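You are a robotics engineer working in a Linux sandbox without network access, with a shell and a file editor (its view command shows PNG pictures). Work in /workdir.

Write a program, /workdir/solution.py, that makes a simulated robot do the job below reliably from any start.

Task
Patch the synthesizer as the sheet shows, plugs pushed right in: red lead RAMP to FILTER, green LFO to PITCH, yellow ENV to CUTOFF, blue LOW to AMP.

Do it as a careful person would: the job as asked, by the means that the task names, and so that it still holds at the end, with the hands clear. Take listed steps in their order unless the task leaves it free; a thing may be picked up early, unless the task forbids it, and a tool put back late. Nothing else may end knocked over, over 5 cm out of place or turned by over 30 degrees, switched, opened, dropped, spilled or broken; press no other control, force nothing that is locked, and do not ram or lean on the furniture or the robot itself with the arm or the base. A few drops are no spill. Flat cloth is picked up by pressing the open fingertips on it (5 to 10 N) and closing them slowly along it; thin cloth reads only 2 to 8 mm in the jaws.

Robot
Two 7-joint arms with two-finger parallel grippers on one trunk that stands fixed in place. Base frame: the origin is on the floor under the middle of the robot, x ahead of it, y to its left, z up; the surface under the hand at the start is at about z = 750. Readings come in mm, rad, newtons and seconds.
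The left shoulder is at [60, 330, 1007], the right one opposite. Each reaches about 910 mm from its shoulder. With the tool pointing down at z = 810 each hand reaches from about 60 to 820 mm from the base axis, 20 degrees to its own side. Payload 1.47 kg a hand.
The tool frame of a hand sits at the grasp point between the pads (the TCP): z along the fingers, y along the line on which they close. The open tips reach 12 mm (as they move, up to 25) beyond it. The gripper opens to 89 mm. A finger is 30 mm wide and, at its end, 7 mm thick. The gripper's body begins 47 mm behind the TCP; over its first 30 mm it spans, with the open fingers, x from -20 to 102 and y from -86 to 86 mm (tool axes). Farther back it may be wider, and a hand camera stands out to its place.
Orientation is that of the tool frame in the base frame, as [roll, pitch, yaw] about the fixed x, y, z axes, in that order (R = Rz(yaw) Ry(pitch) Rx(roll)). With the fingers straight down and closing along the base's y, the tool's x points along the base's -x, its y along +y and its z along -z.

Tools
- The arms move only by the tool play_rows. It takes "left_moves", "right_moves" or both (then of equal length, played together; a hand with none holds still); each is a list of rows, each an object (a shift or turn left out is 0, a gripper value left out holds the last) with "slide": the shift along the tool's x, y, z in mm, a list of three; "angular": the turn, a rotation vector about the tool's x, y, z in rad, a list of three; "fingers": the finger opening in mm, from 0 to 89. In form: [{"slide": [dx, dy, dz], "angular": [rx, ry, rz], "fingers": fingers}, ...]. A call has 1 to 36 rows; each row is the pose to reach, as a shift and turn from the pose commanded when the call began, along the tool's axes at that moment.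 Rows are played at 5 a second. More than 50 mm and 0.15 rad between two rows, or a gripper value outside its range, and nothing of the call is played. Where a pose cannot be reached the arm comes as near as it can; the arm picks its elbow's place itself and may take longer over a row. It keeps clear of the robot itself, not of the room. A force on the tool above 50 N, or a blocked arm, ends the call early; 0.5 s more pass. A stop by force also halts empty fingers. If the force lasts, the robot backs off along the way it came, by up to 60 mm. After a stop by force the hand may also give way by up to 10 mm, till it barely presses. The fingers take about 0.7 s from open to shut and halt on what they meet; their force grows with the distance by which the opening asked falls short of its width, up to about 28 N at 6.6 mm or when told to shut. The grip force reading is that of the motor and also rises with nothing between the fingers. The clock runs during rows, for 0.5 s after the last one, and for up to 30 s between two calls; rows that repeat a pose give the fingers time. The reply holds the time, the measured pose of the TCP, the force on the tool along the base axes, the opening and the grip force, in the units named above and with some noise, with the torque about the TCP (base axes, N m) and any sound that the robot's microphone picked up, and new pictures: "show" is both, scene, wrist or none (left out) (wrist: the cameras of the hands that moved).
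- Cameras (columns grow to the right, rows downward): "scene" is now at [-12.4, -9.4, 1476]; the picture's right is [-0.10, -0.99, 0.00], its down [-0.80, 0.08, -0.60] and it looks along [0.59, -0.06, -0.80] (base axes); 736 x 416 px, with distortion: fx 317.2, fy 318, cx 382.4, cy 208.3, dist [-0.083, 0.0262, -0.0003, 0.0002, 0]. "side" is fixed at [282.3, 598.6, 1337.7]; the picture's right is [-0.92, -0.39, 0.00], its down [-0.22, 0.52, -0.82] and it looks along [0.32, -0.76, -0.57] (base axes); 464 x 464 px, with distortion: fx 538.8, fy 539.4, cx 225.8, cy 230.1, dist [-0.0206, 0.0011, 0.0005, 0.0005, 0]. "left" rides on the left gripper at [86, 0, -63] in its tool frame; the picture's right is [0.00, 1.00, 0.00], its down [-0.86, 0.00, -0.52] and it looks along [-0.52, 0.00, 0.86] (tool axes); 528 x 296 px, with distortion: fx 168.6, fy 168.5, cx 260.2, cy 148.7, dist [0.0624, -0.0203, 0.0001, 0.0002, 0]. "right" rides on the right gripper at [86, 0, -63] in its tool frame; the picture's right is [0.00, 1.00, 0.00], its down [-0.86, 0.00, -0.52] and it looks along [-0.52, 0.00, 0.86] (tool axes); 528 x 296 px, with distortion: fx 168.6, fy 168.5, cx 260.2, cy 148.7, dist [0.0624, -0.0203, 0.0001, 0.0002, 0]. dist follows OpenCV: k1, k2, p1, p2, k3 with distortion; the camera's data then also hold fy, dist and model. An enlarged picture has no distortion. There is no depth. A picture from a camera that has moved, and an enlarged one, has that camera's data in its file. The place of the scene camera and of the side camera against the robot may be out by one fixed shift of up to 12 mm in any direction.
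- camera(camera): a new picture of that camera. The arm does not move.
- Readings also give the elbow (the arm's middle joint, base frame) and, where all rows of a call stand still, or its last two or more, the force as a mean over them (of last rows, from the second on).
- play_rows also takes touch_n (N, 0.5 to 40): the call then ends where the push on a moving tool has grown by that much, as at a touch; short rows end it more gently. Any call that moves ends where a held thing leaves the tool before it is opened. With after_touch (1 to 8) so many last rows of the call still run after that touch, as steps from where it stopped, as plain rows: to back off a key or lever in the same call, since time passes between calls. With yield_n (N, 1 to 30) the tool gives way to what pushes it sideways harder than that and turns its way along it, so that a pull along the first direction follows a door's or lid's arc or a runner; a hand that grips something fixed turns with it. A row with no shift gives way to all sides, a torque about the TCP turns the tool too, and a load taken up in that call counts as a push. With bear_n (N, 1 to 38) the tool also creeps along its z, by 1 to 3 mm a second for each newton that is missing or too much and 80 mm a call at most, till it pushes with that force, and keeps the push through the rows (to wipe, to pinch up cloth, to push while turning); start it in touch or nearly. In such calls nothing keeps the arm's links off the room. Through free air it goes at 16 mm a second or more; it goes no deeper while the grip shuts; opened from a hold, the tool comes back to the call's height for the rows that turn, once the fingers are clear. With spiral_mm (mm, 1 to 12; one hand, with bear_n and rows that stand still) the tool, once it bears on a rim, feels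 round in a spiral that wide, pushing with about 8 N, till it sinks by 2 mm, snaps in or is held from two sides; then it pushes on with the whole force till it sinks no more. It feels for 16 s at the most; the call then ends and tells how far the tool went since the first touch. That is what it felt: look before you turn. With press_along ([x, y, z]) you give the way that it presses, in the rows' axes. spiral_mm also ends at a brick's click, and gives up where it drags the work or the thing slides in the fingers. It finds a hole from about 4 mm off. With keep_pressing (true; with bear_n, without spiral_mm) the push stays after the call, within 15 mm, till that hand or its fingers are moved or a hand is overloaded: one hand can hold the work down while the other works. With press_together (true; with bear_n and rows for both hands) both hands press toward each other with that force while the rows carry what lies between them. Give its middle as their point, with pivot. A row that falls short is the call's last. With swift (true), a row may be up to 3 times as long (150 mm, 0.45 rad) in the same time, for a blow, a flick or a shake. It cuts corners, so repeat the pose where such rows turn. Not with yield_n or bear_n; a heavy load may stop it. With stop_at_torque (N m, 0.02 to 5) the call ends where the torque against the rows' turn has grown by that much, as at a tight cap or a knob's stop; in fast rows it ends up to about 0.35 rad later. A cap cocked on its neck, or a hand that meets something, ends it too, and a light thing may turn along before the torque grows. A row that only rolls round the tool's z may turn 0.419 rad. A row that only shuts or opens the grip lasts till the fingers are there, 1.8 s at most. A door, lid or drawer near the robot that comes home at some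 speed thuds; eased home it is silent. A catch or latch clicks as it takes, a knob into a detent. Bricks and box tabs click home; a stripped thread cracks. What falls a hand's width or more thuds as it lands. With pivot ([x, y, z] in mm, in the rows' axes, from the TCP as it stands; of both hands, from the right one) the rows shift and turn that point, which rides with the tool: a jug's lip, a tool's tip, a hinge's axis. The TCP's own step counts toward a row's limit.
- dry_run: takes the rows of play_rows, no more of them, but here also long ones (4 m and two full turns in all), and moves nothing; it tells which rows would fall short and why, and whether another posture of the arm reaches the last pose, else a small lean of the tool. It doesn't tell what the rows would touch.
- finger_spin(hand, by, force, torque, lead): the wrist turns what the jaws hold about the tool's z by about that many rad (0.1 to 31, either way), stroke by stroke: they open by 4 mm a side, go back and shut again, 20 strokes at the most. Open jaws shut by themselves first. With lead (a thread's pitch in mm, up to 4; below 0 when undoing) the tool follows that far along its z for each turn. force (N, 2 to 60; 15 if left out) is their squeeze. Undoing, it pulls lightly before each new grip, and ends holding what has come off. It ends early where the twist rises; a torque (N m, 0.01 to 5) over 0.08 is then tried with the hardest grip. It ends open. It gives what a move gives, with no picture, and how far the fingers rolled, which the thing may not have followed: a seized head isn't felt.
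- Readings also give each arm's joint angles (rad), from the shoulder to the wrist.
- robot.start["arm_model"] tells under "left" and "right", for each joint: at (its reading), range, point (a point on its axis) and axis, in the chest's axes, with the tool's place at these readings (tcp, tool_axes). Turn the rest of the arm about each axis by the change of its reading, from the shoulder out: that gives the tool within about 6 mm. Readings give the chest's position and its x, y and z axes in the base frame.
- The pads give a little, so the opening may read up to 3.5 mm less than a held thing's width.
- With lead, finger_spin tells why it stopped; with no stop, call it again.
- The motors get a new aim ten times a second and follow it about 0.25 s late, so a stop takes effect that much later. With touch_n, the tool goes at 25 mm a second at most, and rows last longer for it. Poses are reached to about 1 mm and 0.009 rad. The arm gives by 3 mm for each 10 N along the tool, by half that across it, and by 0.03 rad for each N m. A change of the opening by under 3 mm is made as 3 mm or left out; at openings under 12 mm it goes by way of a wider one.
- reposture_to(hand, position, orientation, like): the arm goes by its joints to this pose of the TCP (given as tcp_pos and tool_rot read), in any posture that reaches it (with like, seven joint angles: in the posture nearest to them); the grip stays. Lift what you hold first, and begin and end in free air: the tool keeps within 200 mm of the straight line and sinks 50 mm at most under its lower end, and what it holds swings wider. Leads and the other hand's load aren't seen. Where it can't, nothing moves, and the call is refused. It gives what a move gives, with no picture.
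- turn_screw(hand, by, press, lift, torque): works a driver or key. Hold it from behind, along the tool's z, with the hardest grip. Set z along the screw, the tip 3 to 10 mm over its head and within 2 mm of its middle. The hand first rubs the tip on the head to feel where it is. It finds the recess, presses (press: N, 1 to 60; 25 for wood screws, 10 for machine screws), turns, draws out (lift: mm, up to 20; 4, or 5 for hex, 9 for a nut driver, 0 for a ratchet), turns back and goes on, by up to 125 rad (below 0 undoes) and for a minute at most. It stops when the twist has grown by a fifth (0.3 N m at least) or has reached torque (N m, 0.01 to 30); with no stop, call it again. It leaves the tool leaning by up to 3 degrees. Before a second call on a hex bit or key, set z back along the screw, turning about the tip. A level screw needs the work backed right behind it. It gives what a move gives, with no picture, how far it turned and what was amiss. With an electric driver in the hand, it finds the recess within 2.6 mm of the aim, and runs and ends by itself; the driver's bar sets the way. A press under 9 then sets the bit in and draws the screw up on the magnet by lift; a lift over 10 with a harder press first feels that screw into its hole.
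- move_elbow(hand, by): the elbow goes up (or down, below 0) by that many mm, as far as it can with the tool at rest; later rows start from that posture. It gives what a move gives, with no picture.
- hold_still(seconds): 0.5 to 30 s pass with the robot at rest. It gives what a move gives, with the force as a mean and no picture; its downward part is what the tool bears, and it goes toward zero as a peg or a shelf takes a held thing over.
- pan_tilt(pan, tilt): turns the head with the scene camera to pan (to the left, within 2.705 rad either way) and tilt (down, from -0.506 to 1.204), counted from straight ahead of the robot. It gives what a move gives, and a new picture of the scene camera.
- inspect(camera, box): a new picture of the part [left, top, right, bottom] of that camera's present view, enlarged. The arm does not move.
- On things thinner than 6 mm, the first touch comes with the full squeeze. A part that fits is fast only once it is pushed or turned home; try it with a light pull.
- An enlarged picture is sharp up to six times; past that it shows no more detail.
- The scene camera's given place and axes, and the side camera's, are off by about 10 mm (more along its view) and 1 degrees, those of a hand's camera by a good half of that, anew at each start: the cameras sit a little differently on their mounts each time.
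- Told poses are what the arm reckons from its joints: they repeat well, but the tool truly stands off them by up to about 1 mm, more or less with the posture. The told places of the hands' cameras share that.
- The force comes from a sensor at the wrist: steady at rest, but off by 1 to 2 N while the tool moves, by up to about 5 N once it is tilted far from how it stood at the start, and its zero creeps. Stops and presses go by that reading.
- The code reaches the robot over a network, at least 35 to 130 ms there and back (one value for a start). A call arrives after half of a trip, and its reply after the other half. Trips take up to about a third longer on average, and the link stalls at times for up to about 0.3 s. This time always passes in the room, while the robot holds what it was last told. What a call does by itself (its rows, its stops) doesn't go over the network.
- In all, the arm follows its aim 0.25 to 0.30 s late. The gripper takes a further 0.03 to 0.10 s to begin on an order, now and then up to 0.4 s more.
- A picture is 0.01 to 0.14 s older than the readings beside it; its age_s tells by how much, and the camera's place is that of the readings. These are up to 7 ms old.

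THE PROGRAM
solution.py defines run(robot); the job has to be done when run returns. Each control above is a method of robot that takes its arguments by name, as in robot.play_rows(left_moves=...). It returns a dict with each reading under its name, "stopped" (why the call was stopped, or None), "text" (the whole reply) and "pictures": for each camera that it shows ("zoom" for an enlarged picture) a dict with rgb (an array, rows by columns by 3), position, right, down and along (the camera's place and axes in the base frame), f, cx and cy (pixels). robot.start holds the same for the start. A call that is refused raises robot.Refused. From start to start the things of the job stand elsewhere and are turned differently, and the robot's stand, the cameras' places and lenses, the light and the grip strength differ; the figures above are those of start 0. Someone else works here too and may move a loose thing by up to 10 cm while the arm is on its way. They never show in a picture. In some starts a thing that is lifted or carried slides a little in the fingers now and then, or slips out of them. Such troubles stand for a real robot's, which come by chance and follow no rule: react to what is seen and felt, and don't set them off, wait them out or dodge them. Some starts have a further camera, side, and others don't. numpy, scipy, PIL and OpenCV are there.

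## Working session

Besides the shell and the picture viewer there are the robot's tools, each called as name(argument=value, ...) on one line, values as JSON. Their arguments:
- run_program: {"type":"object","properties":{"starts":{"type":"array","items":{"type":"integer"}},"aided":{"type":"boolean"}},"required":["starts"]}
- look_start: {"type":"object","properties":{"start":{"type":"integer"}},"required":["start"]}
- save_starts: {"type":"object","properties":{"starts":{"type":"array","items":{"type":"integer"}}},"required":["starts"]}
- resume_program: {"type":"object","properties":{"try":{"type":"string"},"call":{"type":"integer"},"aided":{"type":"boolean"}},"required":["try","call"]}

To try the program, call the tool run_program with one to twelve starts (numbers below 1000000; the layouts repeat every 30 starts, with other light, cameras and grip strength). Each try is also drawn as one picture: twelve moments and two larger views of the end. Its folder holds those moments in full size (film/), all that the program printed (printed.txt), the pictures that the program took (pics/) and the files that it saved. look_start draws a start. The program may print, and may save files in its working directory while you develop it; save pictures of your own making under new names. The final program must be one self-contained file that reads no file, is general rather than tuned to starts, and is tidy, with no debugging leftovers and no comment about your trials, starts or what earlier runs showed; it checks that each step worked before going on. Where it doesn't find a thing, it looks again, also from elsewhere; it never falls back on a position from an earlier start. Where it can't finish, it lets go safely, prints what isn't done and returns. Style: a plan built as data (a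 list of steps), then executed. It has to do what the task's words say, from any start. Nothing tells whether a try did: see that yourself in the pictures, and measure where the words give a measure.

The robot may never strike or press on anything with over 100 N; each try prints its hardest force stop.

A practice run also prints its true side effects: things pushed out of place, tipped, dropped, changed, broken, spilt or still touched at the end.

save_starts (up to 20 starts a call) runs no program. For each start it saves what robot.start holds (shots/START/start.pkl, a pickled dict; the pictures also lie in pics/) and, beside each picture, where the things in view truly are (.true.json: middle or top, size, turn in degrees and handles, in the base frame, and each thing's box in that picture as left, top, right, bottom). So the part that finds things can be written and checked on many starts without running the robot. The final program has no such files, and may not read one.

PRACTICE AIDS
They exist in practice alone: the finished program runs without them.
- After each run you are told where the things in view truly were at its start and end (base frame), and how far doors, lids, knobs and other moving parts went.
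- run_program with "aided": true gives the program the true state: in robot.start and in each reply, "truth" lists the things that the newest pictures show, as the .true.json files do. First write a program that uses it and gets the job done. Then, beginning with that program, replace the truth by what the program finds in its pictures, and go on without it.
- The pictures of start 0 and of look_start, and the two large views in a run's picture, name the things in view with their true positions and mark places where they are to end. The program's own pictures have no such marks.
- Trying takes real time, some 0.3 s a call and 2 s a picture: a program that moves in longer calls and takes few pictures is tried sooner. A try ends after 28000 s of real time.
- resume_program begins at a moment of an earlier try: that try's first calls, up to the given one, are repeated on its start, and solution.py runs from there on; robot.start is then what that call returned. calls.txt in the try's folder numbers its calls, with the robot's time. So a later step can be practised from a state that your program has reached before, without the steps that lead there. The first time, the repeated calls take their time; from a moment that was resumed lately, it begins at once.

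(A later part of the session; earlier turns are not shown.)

run_program(starts=[120,121,122,123,124,125,126,127,128,129,130,131])

```text
start 120: the program ran to its end; ended at 882 s after 363 calls; force stops 0; side effects: none; picture: runs/030_start120/film.png
truly, at the start (base frame, mm): red patch lead middle [630.0, 198.0, 753.0]; red plug middle [500.0, 211.0, 757.0], turned 94.0 degrees; red plug middle [502.0, 170.0, 757.0], turned 94.0 degrees; green patch lead middle [491.0, 71.0, 753.0]; green plug middle [379.0, 50.0, 757.0], turned 89.0 degrees; green plug middle [378.0, 8.0, 757.0], turned 89.0 degrees; yellow patch lead middle [658.0, -267.0, 753.0]; yellow plug middle [530.0, -249.0, 757.0], turned 90.0 degrees; yellow plug middle [530.0, -291.0, 757.0], turned 90.0 degrees; blue patch lead middle [694.0, -401.0, 753.0]; blue plug middle [571.0, -355.0, 757.0], turned 78.0 degrees; blue plug middle [562.0, -396.0, 757.0], turned 79.0 degrees; synthesizer level knob middle [581.0, -176.0, 814.0], turned to 135.0 degrees (shut 0.0, open 270.0); synthesizer tune knob middle [580.0, -8.0, 814.0], turned to 135.0 degrees (shut 0.0, open 270.0); synthesizer decay knob middle [581.0, -120.0, 814.0], turned to 135.0 degrees (shut 0.0, open 270.0); patch synthesizer middle [525.0, -92.0, 779.0], turned -90.0 degrees
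truly, at the end (base frame, mm): red patch lead middle [536.0, -81.0, 844.0]; red plug middle [476.0, -47.0, 813.0], turned -6.0 degrees; red plug middle [524.0, -2.0, 813.0], turned 53.0 degrees; green patch lead middle [516.0, -92.0, 850.0]; green plug middle [476.0, -2.0, 813.0], turned -1.0 degrees; green plug middle [524.0, -92.0, 813.0], turned 89.0 degrees; yellow patch lead middle [503.0, -69.0, 879.0]; yellow plug middle [525.0, -137.0, 813.0], turned 134.0 degrees; yellow plug middle [477.0, -137.0, 813.0], turned -169.0 degrees; blue patch lead middle [485.0, -114.0, 876.0]; blue plug middle [477.0, -182.0, 813.0], turned -159.0 degrees; blue plug middle [525.0, -182.0, 813.0], turned -45.0 degrees; synthesizer level knob middle [581.0, -175.0, 814.0], turned to 135.0 degrees (shut 0.0, open 270.0)
truly, parts that move: synthesizer level knob turns from 0 (shut) to 270 (open) degrees: 135 at the start, 135 to 135 on the way, 135 at the end; synthesizer tune knob turns from 0 (shut) to 270 (open) degrees: 135 at the start, 135 to 135 on the way, 135 at the end; synthesizer decay knob turns from 0 (shut) to 270 (open) degrees: 135 at the start, 135 to 135 on the way, 135 at the end; synthesizer speed knob turns from 0 (shut) to 270 (open) degrees: 135 at the start, 135 to 135 on the way, 135 at the end
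push a green plug into LFO: the green plug did not snap into LFO
The synthesizer is patched.

start 121: the program ran to its end; ended at 1017 s after 435 calls; force stops 0; side effects: none; picture: runs/030_start121/film.png
truly, at the start (base frame, mm): red patch lead middle [504.0, 188.0, 753.0]; red plug middle [387.0, 127.0, 757.0], turned 127.0 degrees; red plug middle [412.0, 94.0, 757.0], turned 127.0 degrees; green patch lead middle [766.0, 59.0, 753.0]; green plug middle [637.0, 87.0, 757.0], turned 87.0 degrees; green plug middle [635.0, 45.0, 757.0], turned 87.0 degrees; yellow patch lead middle [513.0, -323.0, 753.0]; yellow plug middle [399.0, -257.0, 757.0], turned 69.0 degrees; yellow plug middle [384.0, -296.0, 757.0], turned 69.0 degrees; blue patch lead middle [647.0, -471.0, 753.0]; blue plug middle [527.0, -416.0, 757.0], turned 74.0 degrees; blue plug middle [516.0, -456.0, 757.0], turned 74.0 degrees; synthesizer level knob middle [597.0, -221.0, 814.0], turned to 135.0 degrees (shut 0.0, open 270.0); synthesizer decay knob middle [596.0, -166.0, 814.0], turned to 135.0 degrees (shut 0.0, open 270.0); patch synthesizer middle [539.0, -139.0, 779.0], turned -88.0 degrees; synthesizer speed knob middle [594.0, -110.0, 814.0], turned to 135.0 degrees (shut 0.0, open 270.0)
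truly, at the end (base frame, mm): red patch lead middle [473.0, -124.0, 853.0]; red plug middle [536.0, -49.0, 813.0], turned -102.0 degrees; red plug middle [490.0, -96.0, 813.0], turned -9.0 degrees; green patch lead middle [429.0, -46.0, 781.0]; green plug middle [488.0, -50.0, 813.0], turned -33.0 degrees; green plug middle [430.0, -17.0, 757.0], turned -179.0 degrees; yellow patch lead middle [513.0, -323.0, 753.0]; yellow plug middle [399.0, -257.0, 757.0], turned 69.0 degrees; yellow plug middle [384.0, -296.0, 757.0], turned 69.0 degrees; blue patch lead middle [647.0, -471.0, 753.0]; blue plug middle [527.0, -416.0, 757.0], turned 74.0 degrees; blue plug middle [516.0, -456.0, 757.0], turned 74.0 degrees; synthesizer level knob middle [597.0, -221.0, 814.0], turned to 135.0 degrees (shut 0.0, open 270.0); synthesizer decay knob middle [596.0, -166.0, 814.0], turned to 135.0 degrees (shut 0.0, open 270.0)
truly, parts that move: synthesizer level knob turns from 0 (shut) to 270 (open) degrees: 135 at the start, 135 to 135 on the way, 135 at the end; synthesizer decay knob turns from 0 (shut) to 270 (open) degrees: 135 at the start, 135 to 135 on the way, 135 at the end; synthesizer speed knob turns from 0 (shut) to 270 (open) degrees: 135 at the start, 135 to 135 on the way, 135 at the end; synthesizer tune knob turns from 0 (shut) to 270 (open) degrees: 135 at the start, 135 to 135 on the way, 135 at the end
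push a green plug into LFO: the green plug has turned between the pads
push a green plug into LFO: the green plug has turned between the pads
push a green plug into LFO: the right hand met something on its way
push a green plug into LFO: the left hand met something on its way
push a green plug into LFO: a finger came down on something beside the plug
push a green plug into LFO: the hand's camera does not show the plug where it was seen
push a green plug into LFO: the hand's camera does not show the plug where it was seen
push a green plug into LFO: the hand's camera does not show the plug where it was seen
Not done: push a green plug into LFO; push a yellow plug into CUTOFF; push a yellow plug into ENV; push a blue plug into AMP; push a blue plug into LOW

start 122: the program ran to its end; ended at 782 s after 334 calls; force stops 0; side effects: none; picture: runs/030_start122/film.png
truly, at the start (base frame, mm): red patch lead middle [563.0, 264.0, 753.0]; red plug middle [431.0, 262.0, 757.0], turned 101.0 degrees; red plug middle [439.0, 220.0, 757.0], turned 101.0 degrees; green patch lead middle [769.0, 203.0, 753.0]; green plug middle [644.0, 242.0, 757.0], turned 82.0 degrees; green plug middle [638.0, 201.0, 757.0], turned 82.0 degrees; yellow patch lead middle [728.0, -166.0, 761.0]; yellow plug middle [598.0, -143.0, 757.0], turned 93.0 degrees; yellow plug middle [601.0, -187.0, 757.0], turned 94.0 degrees; blue patch lead middle [584.0, -158.0, 753.0]; blue plug middle [463.0, -208.0, 757.0], turned 122.0 degrees; blue plug middle [485.0, -244.0, 757.0], turned 122.0 degrees; synthesizer level knob middle [664.0, -64.0, 814.0], turned to 135.0 degrees (shut 0.0, open 270.0); synthesizer decay knob middle [665.0, -8.0, 814.0], turned to 135.0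 degrees (shut 0.0, open 270.0); synthesizer tune knob middle [666.0, 104.0, 814.0], turned to 135.0 degrees (shut 0.0, open 270.0); patch synthesizer middle [609.0, 20.0, 779.0], turned -91.0 degrees
truly, at the end (base frame, mm): red patch lead middle [624.0, 76.0, 920.0]; red plug middle [561.0, 68.0, 813.0], turned 5.0 degrees; red plug middle [609.0, 112.0, 813.0], turned 50.0 degrees; green patch lead middle [631.0, 59.0, 917.0]; green plug middle [562.0, 113.0, 813.0], turned 10.0 degrees; green plug middle [608.0, 22.0, 813.0], turned 157.0 degrees; yellow patch lead middle [577.0, 44.0, 890.0]; yellow plug middle [607.0, -23.0, 813.0], turned 100.0 degrees; yellow plug middle [559.0, -22.0, 813.0], turned -174.0 degrees; blue patch lead middle [585.0, -1.0, 896.0]; blue plug middle [559.0, -67.0, 813.0], turned -166.0 degrees; blue plug middle [607.0, -68.0, 813.0], turned -71.0 degrees
truly, parts that move: synthesizer level knob turns from 0 (shut) to 270 (open) degrees: 135 at the start, 135 to 135 on the way, 135 at the end; synthesizer decay knob turns from 0 (shut) to 270 (open) degrees: 135 at the start, 135 to 135 on the way, 135 at the end; synthesizer tune knob turns from 0 (shut) to 270 (open) degrees: 135 at the start, 135 to 135 on the way, 135 at the end; synthesizer speed knob turns from 0 (shut) to 270 (open) degrees: 135 at the start, 135 to 135 on the way, 135 at the end
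The synthesizer is patched.

start 123: the program ran to its end; ended at 770 s after 338 calls; force stops 0; side effects: none; picture: runs/030_start123/film.png
truly, at the start (base frame, mm): red patch lead middle [575.0, 212.0, 753.0]; red plug middle [445.0, 235.0, 757.0], turned 89.0 degrees; red plug middle [445.0, 193.0, 757.0], turned 89.0 degrees; green patch lead middle [593.0, 127.0, 753.0]; green plug middle [475.0, 151.0, 757.0], turned 72.0 degrees; green plug middle [462.0, 111.0, 757.0], turned 72.0 degrees; yellow patch lead middle [563.0, -115.0, 753.0]; yellow plug middle [444.0, -172.0, 757.0], turned 124.0 degrees; yellow plug middle [467.0, -206.0, 757.0], turned 124.0 degrees; blue patch lead middle [596.0, -297.0, 753.0]; blue plug middle [469.0, -264.0, 757.0], turned 85.0 degrees; blue plug middle [465.0, -306.0, 757.0], turned 85.0 degrees; synthesizer level knob middle [658.0, -113.0, 814.0], turned to 135.0 degrees (shut 0.0, open 270.0); synthesizer decay knob middle [662.0, -58.0, 814.0], turned to 135.0 degrees (shut 0.0, open 270.0); patch synthesizer middle [608.0, -25.0, 779.0], turned -94.0 degrees; synthesizer tune knob middle [670.0, 54.0, 814.0], turned to 135.0 degrees (shut 0.0, open 270.0)
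truly, at the end (base frame, mm): red patch lead middle [648.0, 26.0, 883.0]; red plug middle [563.0, 25.0, 813.0], turned 7.0 degrees; red plug middle [614.0, 66.0, 813.0], turned 35.0 degrees; green patch lead middle [646.0, 12.0, 877.0]; green plug middle [566.0, 69.0, 813.0], turned 7.0 degrees; green plug middle [607.0, -24.0, 813.0], turned 159.0 degrees; yellow patch lead middle [643.0, -69.0, 869.0]; yellow plug middle [604.0, -69.0, 813.0], turned 139.0 degrees; yellow plug middle [556.0, -65.0, 813.0], turned -173.0 degrees; blue patch lead middle [628.0, -136.0, 836.0]; blue plug middle [552.0, -110.0, 813.0], turned -174.0 degrees; blue plug middle [600.0, -114.0, 813.0], turned -64.0 degrees
truly, parts that move: synthesizer level knob turns from 0 (shut) to 270 (open) degrees: 135 at the start, 135 to 135 on the way, 135 at the end; synthesizer decay knob turns from 0 (shut) to 270 (open) degrees: 135 at the start, 135 to 135 on the way, 135 at the end; synthesizer tune knob turns from 0 (shut) to 270 (open) degrees: 135 at the start, 135 to 135 on the way, 135 at the end; synthesizer speed knob turns from 0 (shut) to 270 (open) degrees: 135 at the start, 135 to 135 on the way, 135 at the end
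The synthesizer is patched.

start 124: the program ran to its end; ended at 824 s after 359 calls; force stops 0; side effects: none; picture: runs/030_start124/film.png
truly, at the start (base frame, mm): red patch lead middle [608.0, 323.0, 753.0]; red plug middle [476.0, 315.0, 757.0], turned 103.0 degrees; red plug middle [486.0, 274.0, 757.0], turned 103.0 degrees; green patch lead middle [615.0, 201.0, 753.0]; green plug middle [486.0, 227.0, 757.0], turned 88.0 degrees; green plug middle [484.0, 185.0, 757.0], turned 88.0 degrees; yellow patch lead middle [661.0, -166.0, 753.0]; yellow plug middle [536.0, -146.0, 757.0], turned 88.0 degrees; yellow plug middle [534.0, -188.0, 757.0], turned 88.0 degrees; blue patch lead middle [520.0, -304.0, 753.0]; blue plug middle [410.0, -232.0, 757.0], turned 66.0 degrees; blue plug middle [393.0, -270.0, 757.0], turned 66.0 degrees; synthesizer level knob middle [595.0, -70.0, 814.0], turned to 135.0 degrees (shut 0.0, open 270.0); synthesizer decay knob middle [602.0, -14.0, 814.0], turned to 135.0 degrees (shut 0.0, open 270.0); patch synthesizer middle [549.0, 20.0, 779.0], turned -97.0 degrees; synthesizer speed knob middle [608.0, 41.0, 814.0], turned to 135.0 degrees (shut 0.0, open 270.0)
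truly, at the end (base frame, mm): red patch lead middle [596.0, 69.0, 860.0]; red plug middle [507.0, 70.0, 813.0], turned -14.0 degrees; red plug middle [560.0, 109.0, 813.0], turned -125.0 degrees; green patch lead middle [578.0, 74.0, 918.0]; green plug middle [512.0, 115.0, 813.0], turned -2.0 degrees; green plug middle [549.0, 20.0, 813.0], turned 179.0 degrees; yellow patch lead middle [545.0, 34.0, 894.0]; yellow plug middle [544.0, -25.0, 813.0], turned 175.0 degrees; yellow plug middle [497.0, -19.0, 813.0], turned -174.0 degrees; blue patch lead middle [531.0, -8.0, 904.0]; blue plug middle [491.0, -64.0, 813.0], turned -162.0 degrees; blue plug middle [539.0, -69.0, 813.0], turned -81.0 degrees
truly, parts that move: synthesizer level knob turns from 0 (shut) to 270 (open) degrees: 135 at the start, 135 to 135 on the way, 135 at the end; synthesizer decay knob turns from 0 (shut) to 270 (open) degrees: 135 at the start, 135 to 135 on the way, 135 at the end; synthesizer speed knob turns from 0 (shut) to 270 (open) degrees: 135 at the start, 135 to 135 on the way, 135 at the end; synthesizer tune knob turns from 0 (shut) to 270 (open) degrees: 135 at the start, 135 to 135 on the way, 135 at the end
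push a red plug into RAMP: the RAMP jack is not where it was
The synthesizer is patched.

start 125: the program ran to its end; ended at 878 s after 373 calls; force stops 0; side effects: none; picture: runs/030_start125/film.png
truly, at the start (base frame, mm): red patch lead middle [623.0, 289.0, 753.0]; red plug middle [494.0, 317.0, 757.0], turned 87.0 degrees; red plug middle [492.0, 275.0, 757.0], turned 87.0 degrees; green patch lead middle [610.0, 141.0, 753.0]; green plug middle [481.0, 117.0, 757.0], turned 110.0 degrees; green plug middle [495.0, 78.0, 757.0], turned 110.0 degrees; yellow patch lead middle [631.0, -130.0, 753.0]; yellow plug middle [502.0, -97.0, 757.0], turned 94.0 degrees; yellow plug middle [504.0, -139.0, 757.0], turned 94.0 degrees; blue patch lead middle [736.0, -340.0, 753.0]; blue plug middle [627.0, -267.0, 757.0], turned 66.0 degrees; blue plug middle [610.0, -305.0, 757.0], turned 66.0 degrees; patch synthesizer middle [672.0, 19.0, 779.0], turned -97.0 degrees; synthesizer level knob middle [716.0, -71.0, 814.0], turned to 135.0 degrees (shut 0.0, open 270.0); synthesizer tune knob middle [738.0, 95.0, 814.0], turned to 135.0 degrees (shut 0.0, open 270.0); synthesizer speed knob middle [731.0, 40.0, 814.0], turned to 135.0 degrees (shut 0.0, open 270.0)
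truly, at the end (base frame, mm): red patch lead middle [688.0, 31.0, 838.0]; red plug middle [630.0, 70.0, 813.0], turned 2.0 degrees; red plug middle [684.0, 108.0, 813.0], turned 34.0 degrees; green patch lead middle [709.0, 62.0, 851.0]; green plug middle [672.0, 19.0, 813.0], turned -17.0 degrees; green plug middle [636.0, 115.0, 813.0], turned 26.0 degrees; yellow patch lead middle [683.0, 34.0, 873.0]; yellow plug middle [666.0, -25.0, 813.0], turned 110.0 degrees; yellow plug middle [619.0, -19.0, 813.0], turned 177.0 degrees; blue patch lead middle [683.0, -16.0, 879.0]; blue plug middle [613.0, -64.0, 813.0], turned 168.0 degrees; blue plug middle [660.0, -70.0, 813.0], turned -96.0 degrees
truly, parts that move: synthesizer level knob turns from 0 (shut) to 270 (open) degrees: 135 at the start, 135 to 135 on the way, 135 at the end; synthesizer tune knob turns from 0 (shut) to 270 (open) degrees: 135 at the start, 135 to 135 on the way, 135 at the end; synthesizer speed knob turns from 0 (shut) to 270 (open) degrees: 135 at the start, 135 to 135 on the way, 135 at the end; synthesizer decay knob turns from 0 (shut) to 270 (open) degrees: 135 at the start, 135 to 135 on the way, 135 at the end
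push a green plug into LFO: the green plug did not snap into LFO
The synthesizer is patched.

start 126: the program ran to its end; ended at 751 s after 321 calls; force stops 0; side effects: none; picture: runs/030_start126/film.png
truly, at the start (base frame, mm): red patch lead middle [593.0, 251.0, 753.0]; red plug middle [462.0, 239.0, 757.0], turned 104.0 degrees; red plug middle [473.0, 199.0, 757.0], turned 104.0 degrees; green patch lead middle [694.0, 230.0, 755.0]; green plug middle [561.0, 251.0, 757.0], turned 90.0 degrees; green plug middle [567.0, 207.0, 757.0], turned 88.0 degrees; yellow patch lead middle [758.0, -165.0, 760.0]; yellow plug middle [661.0, -151.0, 757.0], turned 77.0 degrees; yellow plug middle [651.0, -193.0, 757.0], turned 77.0 degrees; blue patch lead middle [669.0, -242.0, 753.0]; blue plug middle [539.0, -265.0, 757.0], turned 109.0 degrees; blue plug middle [553.0, -305.0, 757.0], turned 109.0 degrees; synthesizer tune knob middle [666.0, 93.0, 814.0], turned to 135.0 degrees (shut 0.0, open 270.0); synthesizer speed knob middle [665.0, 37.0, 814.0], turned to 135.0 degrees (shut 0.0, open 270.0); patch synthesizer middle [608.0, 10.0, 779.0], turned -91.0 degrees; synthesizer decay knob middle [664.0, -19.0, 814.0], turned to 135.0 degrees (shut 0.0, open 270.0)
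truly, at the end (base frame, mm): red patch lead middle [633.0, 31.0, 885.0]; red plug middle [610.0, 100.0, 813.0], turned -99.0 degrees; red plug middle [561.0, 56.0, 813.0], turned 11.0 degrees; green patch lead middle [589.0, 48.0, 935.0]; green plug middle [608.0, 10.0, 813.0], turned 2.0 degrees; green plug middle [562.0, 101.0, 813.0], turned 2.0 degrees; yellow patch lead middle [571.0, 8.0, 873.0]; yellow plug middle [559.0, -34.0, 813.0], turned 174.0 degrees; yellow plug middle [607.0, -35.0, 813.0], turned -130.0 degrees; blue patch lead middle [564.0, -9.0, 871.0]; blue plug middle [606.0, -80.0, 812.0], turned 138.0 degrees; blue plug middle [558.0, -79.0, 813.0], turned -166.0 degrees
truly, parts that move: synthesizer tune knob turns from 0 (shut) to 270 (open) degrees: 135 at the start, 135 to 135 on the way, 135 at the end; synthesizer speed knob turns from 0 (shut) to 270 (open) degrees: 135 at the start, 135 to 135 on the way, 135 at the end; synthesizer decay knob turns from 0 (shut) to 270 (open) degrees: 135 at the start, 135 to 135 on the way, 135 at the end; synthesizer level knob turns from 0 (shut) to 270 (open) degrees: 135 at the start, 135 to 135 on the way, 135 at the end
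The synthesizer is patched.

start 127: the program ran to its end; ended at 800 s after 333 calls; force stops 0; side effects: none; picture: runs/030_start127/film.png
truly, at the start (base frame, mm): red patch lead middle [505.0, 252.0, 753.0]; red plug middle [378.0, 215.0, 757.0], turned 115.0 degrees; red plug middle [396.0, 177.0, 757.0], turned 115.0 degrees; green patch lead middle [715.0, 144.0, 753.0]; green plug middle [590.0, 183.0, 757.0], turned 81.0 degrees; green plug middle [583.0, 142.0, 757.0], turned 81.0 degrees; yellow patch lead middle [516.0, -129.0, 753.0]; yellow plug middle [393.0, -83.0, 757.0], turned 79.0 degrees; yellow plug middle [384.0, -124.0, 757.0], turned 79.0 degrees; blue patch lead middle [548.0, -207.0, 753.0]; blue plug middle [417.0, -201.0, 757.0], turned 97.0 degrees; blue plug middle [421.0, -242.0, 757.0], turned 97.0 degrees; synthesizer level knob middle [630.0, -104.0, 814.0], turned to 135.0 degrees (shut 0.0, open 270.0); synthesizer decay knob middle [627.0, -48.0, 814.0], turned to 135.0 degrees (shut 0.0, open 270.0); patch synthesizer middle [570.0, -23.0, 779.0], turned -87.0 degrees; synthesizer tune knob middle [621.0, 63.0, 814.0], turned to 135.0 degrees (shut 0.0, open 270.0)
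truly, at the end (base frame, mm): red patch lead middle [539.0, 108.0, 833.0]; red plug middle [564.0, 67.0, 813.0], turned -83.0 degrees; red plug middle [518.0, 20.0, 813.0], turned 26.0 degrees; green patch lead middle [577.0, 23.0, 927.0]; green plug middle [516.0, 65.0, 813.0], turned -2.0 degrees; green plug middle [569.0, -23.0, 813.0], turned 162.0 degrees; yellow patch lead middle [574.0, -13.0, 901.0]; yellow plug middle [571.0, -67.0, 813.0], turned 118.0 degrees; yellow plug middle [523.0, -70.0, 813.0], turned -171.0 degrees; blue patch lead middle [574.0, -49.0, 883.0]; blue plug middle [525.0, -115.0, 813.0], turned -166.0 degrees; blue plug middle [573.0, -113.0, 813.0], turned -73.0 degrees
truly, parts that move: synthesizer level knob turns from 0 (shut) to 270 (open) degrees: 135 at the start, 135 to 135 on the way, 135 at the end; synthesizer decay knob turns from 0 (shut) to 270 (open) degrees: 135 at the start, 135 to 135 on the way, 135 at the end; synthesizer tune knob turns from 0 (shut) to 270 (open) degrees: 135 at the start, 135 to 135 on the way, 135 at the end; synthesizer speed knob turns from 0 (shut) to 270 (open) degrees: 135 at the start, 135 to 135 on the way, 135 at the end
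The synthesizer is patched.

start 128: the program ran to its end; ended at 690 s after 313 calls; force stops 0; side effects: none; picture: runs/030_start128/film.png
truly, at the start (base frame, mm): red patch lead middle [724.0, 246.0, 753.0]; red plug middle [594.0, 226.0, 757.0], turned 108.0 degrees; red plug middle [607.0, 186.0, 757.0], turned 108.0 degrees; green patch lead middle [622.0, 122.0, 753.0]; green plug middle [497.0, 164.0, 757.0], turned 80.0 degrees; green plug middle [490.0, 123.0, 757.0], turned 80.0 degrees; yellow patch lead middle [675.0, -263.0, 753.0]; yellow plug middle [549.0, -242.0, 757.0], turned 91.0 degrees; yellow plug middle [550.0, -284.0, 757.0], turned 91.0 degrees; blue patch lead middle [702.0, -391.0, 753.0]; blue plug middle [626.0, -339.0, 757.0], turned 61.0 degrees; blue plug middle [605.0, -375.0, 757.0], turned 61.0 degrees; synthesizer tune knob middle [583.0, 10.0, 814.0], turned to 135.0 degrees (shut 0.0, open 270.0); synthesizer speed knob middle [586.0, -46.0, 814.0], turned to 135.0 degrees (shut 0.0, open 270.0); patch synthesizer middle [531.0, -76.0, 779.0], turned -88.0 degrees; synthesizer level knob middle [590.0, -158.0, 814.0], turned to 135.0 degrees (shut 0.0, open 270.0)
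truly, at the end (base frame, mm): red patch lead middle [557.0, -49.0, 869.0]; red plug middle [527.0, 14.0, 813.0], turned -56.0 degrees; red plug middle [481.0, -33.0, 813.0], turned -2.0 degrees; green patch lead middle [560.0, -60.0, 875.0]; green plug middle [479.0, 12.0, 813.0], turned -9.0 degrees; green plug middle [531.0, -76.0, 813.0], turned 168.0 degrees; yellow patch lead middle [520.0, -65.0, 900.0]; yellow plug middle [533.0, -121.0, 813.0], turned 131.0 degrees; yellow plug middle [485.0, -123.0, 813.0], turned -169.0 degrees; blue patch lead middle [546.0, -158.0, 874.0]; blue plug middle [487.0, -168.0, 813.0], turned -170.0 degrees; blue plug middle [535.0, -166.0, 813.0], turned -50.0 degrees; synthesizer level knob middle [590.0, -158.0, 814.0], turned to 135.0 degrees (shut 0.0, open 270.0)
truly, parts that move: synthesizer tune knob turns from 0 (shut) to 270 (open) degrees: 135 at the start, 135 to 135 on the way, 135 at the end; synthesizer speed knob turns from 0 (shut) to 270 (open) degrees: 135 at the start, 135 to 135 on the way, 135 at the end; synthesizer level knob turns from 0 (shut) to 270 (open) degrees: 135 at the start, 135 to 135 on the way, 135 at the end; synthesizer decay knob turns from 0 (shut) to 270 (open) degrees: 135 at the start, 135 to 135 on the way, 135 at the end
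The synthesizer is patched.

start 129: the program ran to its end; ended at 1139 s after 506 calls; force stops 0; side effects: none; picture: runs/030_start129/film.png
truly, at the start (base frame, mm): red patch lead middle [598.0, 424.0, 753.0]; red plug middle [471.0, 390.0, 757.0], turned 114.0 degrees; red plug middle [488.0, 352.0, 757.0], turned 114.0 degrees; green patch lead middle [594.0, 344.0, 753.0]; green plug middle [476.0, 284.0, 757.0], turned 126.0 degrees; green plug middle [501.0, 251.0, 757.0], turned 126.0 degrees; yellow patch lead middle [551.0, -28.0, 753.0]; yellow plug middle [422.0, -6.0, 757.0], turned 90.0 degrees; yellow plug middle [421.0, -48.0, 757.0], turned 90.0 degrees; blue patch lead middle [625.0, -139.0, 753.0]; blue plug middle [493.0, -136.0, 757.0], turned 98.0 degrees; blue plug middle [499.0, -178.0, 757.0], turned 98.0 degrees; synthesizer tune knob middle [657.0, 156.0, 814.0], turned to 135.0 degrees (shut 0.0, open 270.0); synthesizer speed knob middle [654.0, 100.0, 814.0], turned to 135.0 degrees (shut 0.0, open 270.0); patch synthesizer middle [597.0, 75.0, 779.0], turned -93.0 degrees; synthesizer decay knob middle [651.0, 44.0, 814.0], turned to 135.0 degrees (shut 0.0, open 270.0)
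truly, at the end (base frame, mm): red patch lead middle [615.0, 87.0, 846.0]; red plug middle [550.0, 123.0, 813.0], turned 2.0 degrees; red plug middle [600.0, 165.0, 813.0], turned 55.0 degrees; green patch lead middle [640.0, 115.0, 867.0]; green plug middle [552.0, 167.0, 813.0], turned 2.0 degrees; green plug middle [595.0, 75.0, 813.0], turned 90.0 degrees; yellow patch lead middle [613.0, -10.0, 844.0]; yellow plug middle [546.0, 32.0, 813.0], turned -172.0 degrees; yellow plug middle [593.0, 30.0, 813.0], turned -112.0 degrees; blue patch lead middle [574.0, 51.0, 894.0]; blue plug middle [543.0, -12.0, 813.0], turned -158.0 degrees; blue plug middle [591.0, -14.0, 813.0], turned -71.0 degrees
truly, parts that move: synthesizer tune knob turns from 0 (shut) to 270 (open) degrees: 135 at the start, 135 to 135 on the way, 135 at the end; synthesizer speed knob turns from 0 (shut) to 270 (open) degrees: 135 at the start, 135 to 135 on the way, 135 at the end; synthesizer decay knob turns from 0 (shut) to 270 (open) degrees: 135 at the start, 101.8 to 135 on the way, 101.8 at the end; synthesizer level knob turns from 0 (shut) to 270 (open) degrees: 135 at the start, 135 to 135 on the way, 135 at the end
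push a green plug into LFO: the green plug did not snap into LFO
push a green plug into LFO: the green plug did not snap into LFO
push a green plug into LFO: the green plug did not snap into LFO
The synthesizer is patched.

start 130: the program ran to its end; ended at 800 s after 364 calls; force stops 0; side effects: none; picture: runs/030_start130/film.png
truly, at the start (base frame, mm): red patch lead middle [690.0, 247.0, 753.0]; red plug middle [572.0, 305.0, 757.0], turned 73.0 degrees; red plug middle [560.0, 265.0, 757.0], turned 73.0 degrees; green patch lead middle [561.0, 132.0, 753.0]; green plug middle [437.0, 174.0, 757.0], turned 80.0 degrees; green plug middle [430.0, 133.0, 757.0], turned 80.0 degrees; yellow patch lead middle [683.0, -207.0, 753.0]; yellow plug middle [562.0, -188.0, 757.0], turned 101.0 degrees; yellow plug middle [570.0, -229.0, 757.0], turned 101.0 degrees; blue patch lead middle [583.0, -369.0, 753.0]; blue plug middle [466.0, -311.0, 757.0], turned 73.0 degrees; blue plug middle [453.0, -351.0, 757.0], turned 73.0 degrees; synthesizer level knob middle [629.0, -110.0, 814.0], turned to 135.0 degrees (shut 0.0, open 270.0); synthesizer decay knob middle [630.0, -55.0, 814.0], turned to 135.0 degrees (shut 0.0, open 270.0); patch synthesizer middle [575.0, -25.0, 779.0], turned -92.0 degrees; synthesizer speed knob middle [632.0, 1.0, 814.0], turned to 135.0 degrees (shut 0.0, open 270.0)
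truly, at the end (base frame, mm): red patch lead middle [581.0, -15.0, 838.0]; red plug middle [529.0, 21.0, 813.0], turned 0.0 degrees; red plug middle [578.0, 65.0, 813.0], turned 100.0 degrees; green patch lead middle [598.0, -28.0, 878.0]; green plug middle [530.0, 66.0, 813.0], turned -7.0 degrees; green plug middle [575.0, -25.0, 813.0], turned 104.0 degrees; yellow patch lead middle [568.0, -38.0, 911.0]; yellow plug middle [574.0, -70.0, 813.0], turned 119.0 degrees; yellow plug middle [526.0, -69.0, 813.0], turned -170.0 degrees; blue patch lead middle [543.0, -45.0, 885.0]; blue plug middle [573.0, -115.0, 813.0], turned 152.0 degrees; blue plug middle [525.0, -114.0, 813.0], turned -162.0 degrees
truly, parts that move: synthesizer level knob turns from 0 (shut) to 270 (open) degrees: 135 at the start, 135 to 135 on the way, 135 at the end; synthesizer decay knob turns from 0 (shut) to 270 (open) degrees: 135 at the start, 134.9 to 135 on the way, 134.9 at the end; synthesizer speed knob turns from 0 (shut) to 270 (open) degrees: 135 at the start, 135 to 135 on the way, 135 at the end; synthesizer tune knob turns from 0 (shut) to 270 (open) degrees: 135 at the start, 135 to 135 on the way, 135 at the end
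push a green plug into LFO: the green plug did not snap into LFO
The synthesizer is patched.

start 131: the program ran to its end; ended at 719 s after 319 calls; force stops 0; side effects: none; picture: runs/030_start131/film.png
truly, at the start (base frame, mm): red patch lead middle [712.0, 278.0, 753.0]; red plug middle [582.0, 259.0, 757.0], turned 107.0 degrees; red plug middle [595.0, 219.0, 757.0], turned 107.0 degrees; green patch lead middle [799.0, 139.0, 753.0]; green plug middle [671.0, 171.0, 757.0], turned 85.0 degrees; green plug middle [668.0, 129.0, 757.0], turned 85.0 degrees; yellow patch lead middle [685.0, -209.0, 754.0]; yellow plug middle [555.0, -191.0, 757.0], turned 92.0 degrees; yellow plug middle [554.0, -221.0, 757.0], turned 88.0 degrees; blue patch lead middle [705.0, -251.0, 754.0]; blue plug middle [577.0, -280.0, 757.0], turned 108.0 degrees; blue plug middle [593.0, -319.0, 757.0], turned 113.0 degrees; synthesizer tune knob middle [687.0, 46.0, 814.0], turned to 135.0 degrees (shut 0.0, open 270.0); patch synthesizer middle [626.0, -35.0, 779.0], turned -93.0 degrees; synthesizer speed knob middle [684.0, -10.0, 814.0], turned to 135.0 degrees (shut 0.0, open 270.0); synthesizer decay knob middle [681.0, -66.0, 814.0], turned to 135.0 degrees (shut 0.0, open 270.0)
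truly, at the end (base frame, mm): red patch lead middle [629.0, -17.0, 837.0]; red plug middle [581.0, 13.0, 813.0], turned 2.0 degrees; red plug middle [631.0, 55.0, 813.0], turned 48.0 degrees; green patch lead middle [600.0, -40.0, 839.0]; green plug middle [583.0, 57.0, 813.0], turned 2.0 degrees; green plug middle [626.0, -35.0, 813.0], turned 158.0 degrees; yellow patch lead middle [615.0, -12.0, 886.0]; yellow plug middle [624.0, -80.0, 813.0], turned 112.0 degrees; yellow plug middle [576.0, -77.0, 813.0], turned 179.0 degrees; blue patch lead middle [592.0, -59.0, 898.0]; blue plug middle [621.0, -125.0, 813.0], turned 116.0 degrees; blue plug middle [573.0, -122.0, 813.0], turned -125.0 degrees
truly, parts that move: synthesizer tune knob turns from 0 (shut) to 270 (open) degrees: 135 at the start, 135 to 135 on the way, 135 at the end; synthesizer speed knob turns from 0 (shut) to 270 (open) degrees: 135 at the start, 135 to 135 on the way, 135 at the end; synthesizer decay knob turns from 0 (shut) to 270 (open) degrees: 135 at the start, 133.9 to 135 on the way, 133.9 at the end; synthesizer level knob turns from 0 (shut) to 270 (open) degrees: 135 at the start, 135 to 135 on the way, 135 at the end
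The synthesizer is patched.
```

```bash
cd /workdir; ls runs/030_start121; ls runs/030_start121/pics | wc -l; head -c 1500 runs/030_start121/calls.txt; echo; cat tmp/v.py; cat tmp/o.sh; cat src/z_dev.py
```

```text
calls.txt
film
film.png
pics
printed.txt
solution.py
186
1 1.8 s play_rows
2 5.3 s reposture_to
3 6.1 s play_rows
4 7.9 s play_rows
5 9.9 s reposture_to
6 12.3 s reposture_to
7 13.1 s play_rows
8 14.3 s pan_tilt
9 14.4 s inspect
10 16.7 s inspect
11 21.1 s reposture_to
12 21.9 s play_rows
13 21.9 s inspect
14 24.8 s reposture_to
15 25.6 s play_rows
16 25.7 s inspect
17 29.9 s reposture_to
18 30.7 s play_rows
19 30.8 s inspect
20 33.5 s play_rows
21 36.4 s reposture_to
22 37.1 s play_rows
23 40.8 s reposture_to
24 41.6 s play_rows
25 41.7 s inspect
26 43.9 s reposture_to
27 44.7 s play_rows
28 44.8 s inspect
29 49.8 s reposture_to
30 50.6 s play_rows
31 50.7 s inspect
32 53.5 s play_rows
33 56.6 s reposture_to
34 57.4 s play_rows
35 60.0 s inspect
36 60.5 s inspect
37 64.1 s reposture_to
38 64.9 s play_rows
39 65.0 s inspect
40 66.4 s play_rows
41 66.5 s inspect
42 68.6 s play_rows
43 70.0 s play_rows
44 73.4 s play_rows
45 73.5 s inspect
46 75.3 s play_rows
47 78.6 s play_rows
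48 79.6 s play_rows
49 81.2 s play_rows
50 86.9 s play_rows
51 92.2 s play_rows
52 97.4 s play_rows
53 101.9 s play_rows
54 105.0 s reposture_to
55 105.8 s play_rows
56 108.0 s play_rows
57 110.8 s play_rows
58 113.4 s play_rows
59 115.9 s reposture_to
60 116.7 s play_rows
61 116.8 s inspect
62 116.9 s inspect
63 119.9 s play_rows
64 121.1 s play_rows
65 123.7 s play_rows
66 127.2 s play_rows
67 131.2 s play_rows
68 132.8 s play_rows
69 134.6 s play_rows
70 140.9 s play_rows
71 146.7 s play_rows
72 149.8 s reposture_to
73 150.6 s play_rows
74 150.7 s inspect

import sys; sys.path.insert(0,'/workdir/dev')
from lib import *
# usage: v.py cols scale run:n,n,tag ...
cols,sc=int(sys.argv[1]),float(sys.argv[2]); ims=[]
for a in sys.argv[3:]:
    run,sel=a.split(':'); V=views(run)
    for v in V:
        ok=False
        for s in sel.split(','):
            if s==str(v['n']) or s==v['tag'] or s==v['tag']+'.'+v['cam']: ok=True
            if '-' in s and int(s.split('-')[0])<=v['n']<=int(s.split('-')[1]): ok=True
        if ok:
            im=cv2.imread(v['file']); k=sc*528/im.shape[1]; im=cv2.resize(im,(int(528*sc),int(296*sc)),interpolation=cv2.INTER_AREA if k<1 else cv2.INTER_CUBIC)
            cv2.putText(im,f"{a.split(':')[0][4:]}:{v['n']} {v['tag']}",(3,13),0,.45,(0,255,255)); ims.append(im)
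tile(ims,cols)
#!/bin/bash
# short log of a run
for r in "$@"; do echo "#### $r"; grep -v "  cal \|survey\|  raised 4.0  \|inserted\|calibrated" /workdir/runs/${r/_/_start}/out.txt | python3 -c "
import sys,re
o='';last=''
nums=lambda s:','.join(str(round(float(x))) for x in re.findall(r'-?\d+\.?\d*',s))
for l in sys.stdin:
    m=re.match(r'\[(\d+) (\d+)\] +(.*)',l)
    if not m: continue
    n,t,s=m.groups()
    if s.startswith('=='): o+='\n'+n+' '+s.split()[2]
    elif s.startswith('grasp'): g=re.match(r'grasp (.)\w+ lean (\S+) \((.*?)\) cost (\S+) (RELOC)? *\[ *(\S+) +(\S+)',s); last=f' {g[1]} L{g[2]}'+('' if g[3]=='0.0, 28, 6.0' else ' '+g[3])+f' {g[5] or \"\"}({float(g[6]):.0f},{float(g[7]):.0f})'
    elif s.startswith('shut'): o+=last
    elif s.startswith('laid'): o+=' lay('+','.join(nums(s).split(',')[:2])+')'
    elif s.startswith('carried'): o+=' az'+s.split()[2]
    elif s.startswith('jack'): o+=' J?' if 'None' in s else ''
    elif s.startswith('hold'): o+=' t'+(re.findall(r'tilt (\d+)',s) or ['X'])[0]+(' CORD' if 'CORD' in s else '')
    elif s.startswith('hole'): o+=' h('+nums(s)+')'+('' if 'True' in s else 'NO')
    elif s.startswith('swivel'): o+=' sw'+s[7:] if int(s.split()[1])>8 or float(s.split()[2])<0.62 else ''
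    elif s.startswith('*') and 'push_home' in s and 'touch_n' in s: o+=' ok' if 'snap ' in s and 'passed' not in s else f' [{n}: '+re.search(r', ([\d.]+)\] F',s)[1]+(' snap 50N]' if 'snap ' in s else ' NO]')
    elif s.startswith('*') and 'push_home' in s and 'bear_n' in s: o+=' ok' if 'snap' in s and 'passed' not in s else ' ['+n+' '+s[-90:]+']'
    elif s.startswith('put down'): o+=' put('+nums(s)+')'
    elif s.startswith('REFUSED'): o+=' R'
    elif s.startswith('raised'): o+=' CAUGHT' if 'CAUGHT' in s else ''
    elif s.startswith('case lifted'): o+=' tip'+s[11:]
    elif s.startswith('!!'): o+=' | '+n+' '+s.split(': ',1)[-1][:45]
    else: o+=' | '+n+' '+s[:130]
print(o.strip())"; done


# ---- development hooks
import pickle as _pickle, time as _time, traceback as _tb
np.set_printoptions(precision=1, suppress=True, linewidth=220)
_S = dict(n=0, out=None, calls=None, views=[], job=None, tag='', truth=[])
def _say(*a):
    if _S['out'] is None: _S['out'] = open('out.txt', 'w')
    j = _S['job']; print(f"[{_S['n']} {j.link.now['time'] if j else 0:.0f}]", *a, file=_S['out'], flush=True)
_call = Link.call
def _logged(self, name, **k):
    if _S['calls'] is None: _S['calls'] = open('calls.log', 'w')
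    _S['n'] += 1
    try: r = _call(self, name, **k)
    except Refusal as e:
        _S['n'] -= 1; _say('REFUSED', str(e)[:160]); raise
    h = k.get('hand') or ('left' if 'left_moves' in k else 'right' if 'right_moves' in k else None)
    if 'truth' in r and r.get('pictures'): _S['truth'] = r['truth']
    line = f"{_S['n']} {r.get('time')} {_S['tag']} {name} "
    if h: line += f"{h[0]} {r[h+'_tcp_pos']} F{r[h+'_wrist_force']} op {r[h+'_opening']} {r[h+'_grasp_force']} q{np.round(r[h+'_joint angles'],1)} {({a:b for a,b in k.items() if a in ('touch_n','bear_n')}) or ''} {r.get('heard') or ''} {(r['stopped'] or '')[:110]} {[v for a,v in r.items() if 'since the' in a] or ''}"
    print(line, file=_S['calls'], flush=True)
    if h and (r.get('heard') or k.get('touch_n', 0) > 20 or (r['stopped'] and 'as much as was asked' not in r['stopped'] and 'bear_n' not in k)): _say('  *', line[len(str(_S['n'])):].replace('stopped in row', 'row')[:260])
    return r
Link.call = _logged
_look = Camera.look
def _looked(self, points=None):
    v = _look(self, points); j = _S['job']; v.n = _S['n']
    _S['views'].append(dict(n=_S['n'], tag=_S['tag'], cam=self.name, fix=self.fix.copy(), truth=_S['truth'], pose=self.hand.pose if self.hand else None,
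                            held=tuple(self.hand.held) if self.hand and self.hand.held else None, panel=(j.bench.panel.pose, j.bench.panel.z)))
    _pickle.dump(_S['views'], open('views.pkl', 'wb')); return v
Camera.look = _looked
def _err(plug, colour):
    ts = [t for t in _S['truth'] if t['name'] == colour + ' plug']
    if not ts: return ''
    c = plug.shoulder + 6.5 * plug.tail; t = min(ts, key=lambda t: dist(t['centre'], c)); a = heading((t['yaw'] - 90) * DEG)
    d = c - t['centre']
    if t['tilt'] < 30: return f"err {d} tilt {t['tilt']}/{np.arccos(plug.tail[2])/DEG:.0f}"
    return f"err along/across/z {np.array([d@a, d@np.cross(UP,a), d[2]])} yaw {wrap(azimuth_of(plug.tail)-azimuth_of(a))/DEG:.0f} slope {90-t['tilt']}/{np.arcsin(plug.tail[2])/DEG:.0f}"
def _hook(owner, name, after=None, before=None):
    f = getattr(owner, name)
    def g(j, *a, **k):
        tag = _S['tag']; _S['tag'] = name
        if owner is Job: _S['job'] = j
        try:
            if before: before(j, *a)
            r = f(j, *a, **k)
            if after: after(j, r, *a)
            return r
        finally: _S['tag'] = tag
    setattr(owner, name, g)
def _snap(j, *a):
    if DEV_PICS: j.scene.look(around(j.bench.panel.to_base([-80, 0, 60]), 200, 380)); _say('  pic', _S['tag'])
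def _perr(j):
    t = [t for t in _S['truth'] if t['name'] == 'patch synthesizer']; p = j.bench.panel
    return f"perr {p.to_base([1,0,0])[:2]-t[0]['centre'][:2]} {p.yaw/DEG-t[0]['yaw']-90:.1f}" if t else ''
def _surveyed(j, r):
    b = j.bench
    if _S.get('last') != _S['n']: _say('survey', b.panel.pose * [1, 1, 57.3], len(b.seated), ' '.join(f'{c[0]}{p.shoulder[0]:.0f},{p.shoulder[1]:.0f},{azimuth_of(p.tail)/DEG:.0f}' for c, ps in b.loose.items() for p in ps))
    _S['last'] = _S['n']
_hook(Job, 'take_stock'); _hook(Job, 'survey', _surveyed)
_hook(Job, 'calibrate', lambda j, r: _say('calibrated', j.bench.panel.pose * [1, 1, 57.3], round(j.bench.panel.z, 1), [c.fix * [1, 1, 1, 57, 57, 57] for c in [j.scene] + [h.camera for h in j.hands]]))
_hook(Panel, 'calibrate', lambda p, r, s: _say('  cal', round(r, 2), [len(x[1]) for x in s]))
_hook(Job, 'plug_in', before=lambda j, *a: (_say('== ', *a), _S.update(colour=a[0])))
_hook(Job, 'pick_up'); _hook(Job, 'lift'); _hook(Job, 'unplug', lambda j, h, m: _say('  UNPLUGGED', h.side)); _hook(Job, 'seek', lambda j, r, c: _say('  sought', r.shoulder, _err(r, c))); _hook(Job, 'pinch', lambda j, h, *a: _say('  pinch', a[0], a[2], h and (h.side, h.pose[0], h.width))); _hook(Job, 'clear_jack'); _hook(Job, 'push_home'); _hook(Job, 'find_hole', lambda j, r, h, p, R: _say('  hole', r, (h.pose[0] - p) @ np.array([forward(R), np.cross(UP, forward(R)), UP]).T)); _hook(Job, 'aim', lambda j, r, h, m: _say('  hold', _err(h.plug, m.colour), 'CORD' if m.jack in j.blocked else ''))
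_hook(Job, 'best_grasp', lambda j, g, *a: _say('  no grasp') if g is None else _say(f"  grasp {g.hand.side} lean {g.grip.lean/DEG:.0f} {(round(g.grip.roll/DEG, 0), *g.grip[3:], *([g.grip.start] if g.grip.start != PAD_START else []))} cost {g.cost:.1f} {'' if g.direct else 'RELOC'}", g.plug.shoulder, g.plug.tail * 10, _err(g.plug, a[2].colour)))
_hook(Job, 'close_on', lambda j, r, h, p, g: _say('  shut', h.read('opening'), h.read('grasp_force'), _err(p, _S['colour']), 'dz', (middle(h.plug) - middle(p))))
_hook(Panel, 'see_jack', lambda p, r, v, jack: v.camera.hand and _say('  jack', None if r is None else r - p.to_base(JACKS[jack])))
_hook(Job, 'raise_lead', lambda j, r, h, f: _say('  raised', f, 'CAUGHT' if r else '', h.pose[0]))
_hook(Job, 'tip_case', lambda j, r, h, e: _say('  case lifted', r, e))
_hook(Job, 'lay_out', lambda j, r, *a: _say('  laid', j.bench.loose[a[1].colour][0].shoulder))
_hook(Job, 'carry', lambda j, r, h, *a: (_say('  carried az', round((azimuth_of(h.pose[1][:, 2]) - j.bench.panel.yaw) / DEG), h.joints),))
_mh = measure_held
def measure_held(s, p, a):
    r = _mh(s, p, a)
    if p.tail[2] > 0: _say('  swivel', round(np.arccos(min(r.tail @ p.tail, 1)) / DEG), round(s.likeness(r), 2))
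    return r
_hook(Job, 'put_down', lambda j, r, h, *a: _say('  put down', h.pose[0]))
_hook(Job, 'insert', lambda j, r, *a: _say('  inserted'))
_print = print
def print(*a, **k):
    if 'file' not in k:
        _say('!!', *a); e = __import__('sys').exc_info()[1]
        if e is not None and not isinstance(e, Trouble): _say('TRACE', _tb.format_exc()[-700:].replace('\n', ' / '))
    _print(*a, **k)
DEV_PICS = True
```

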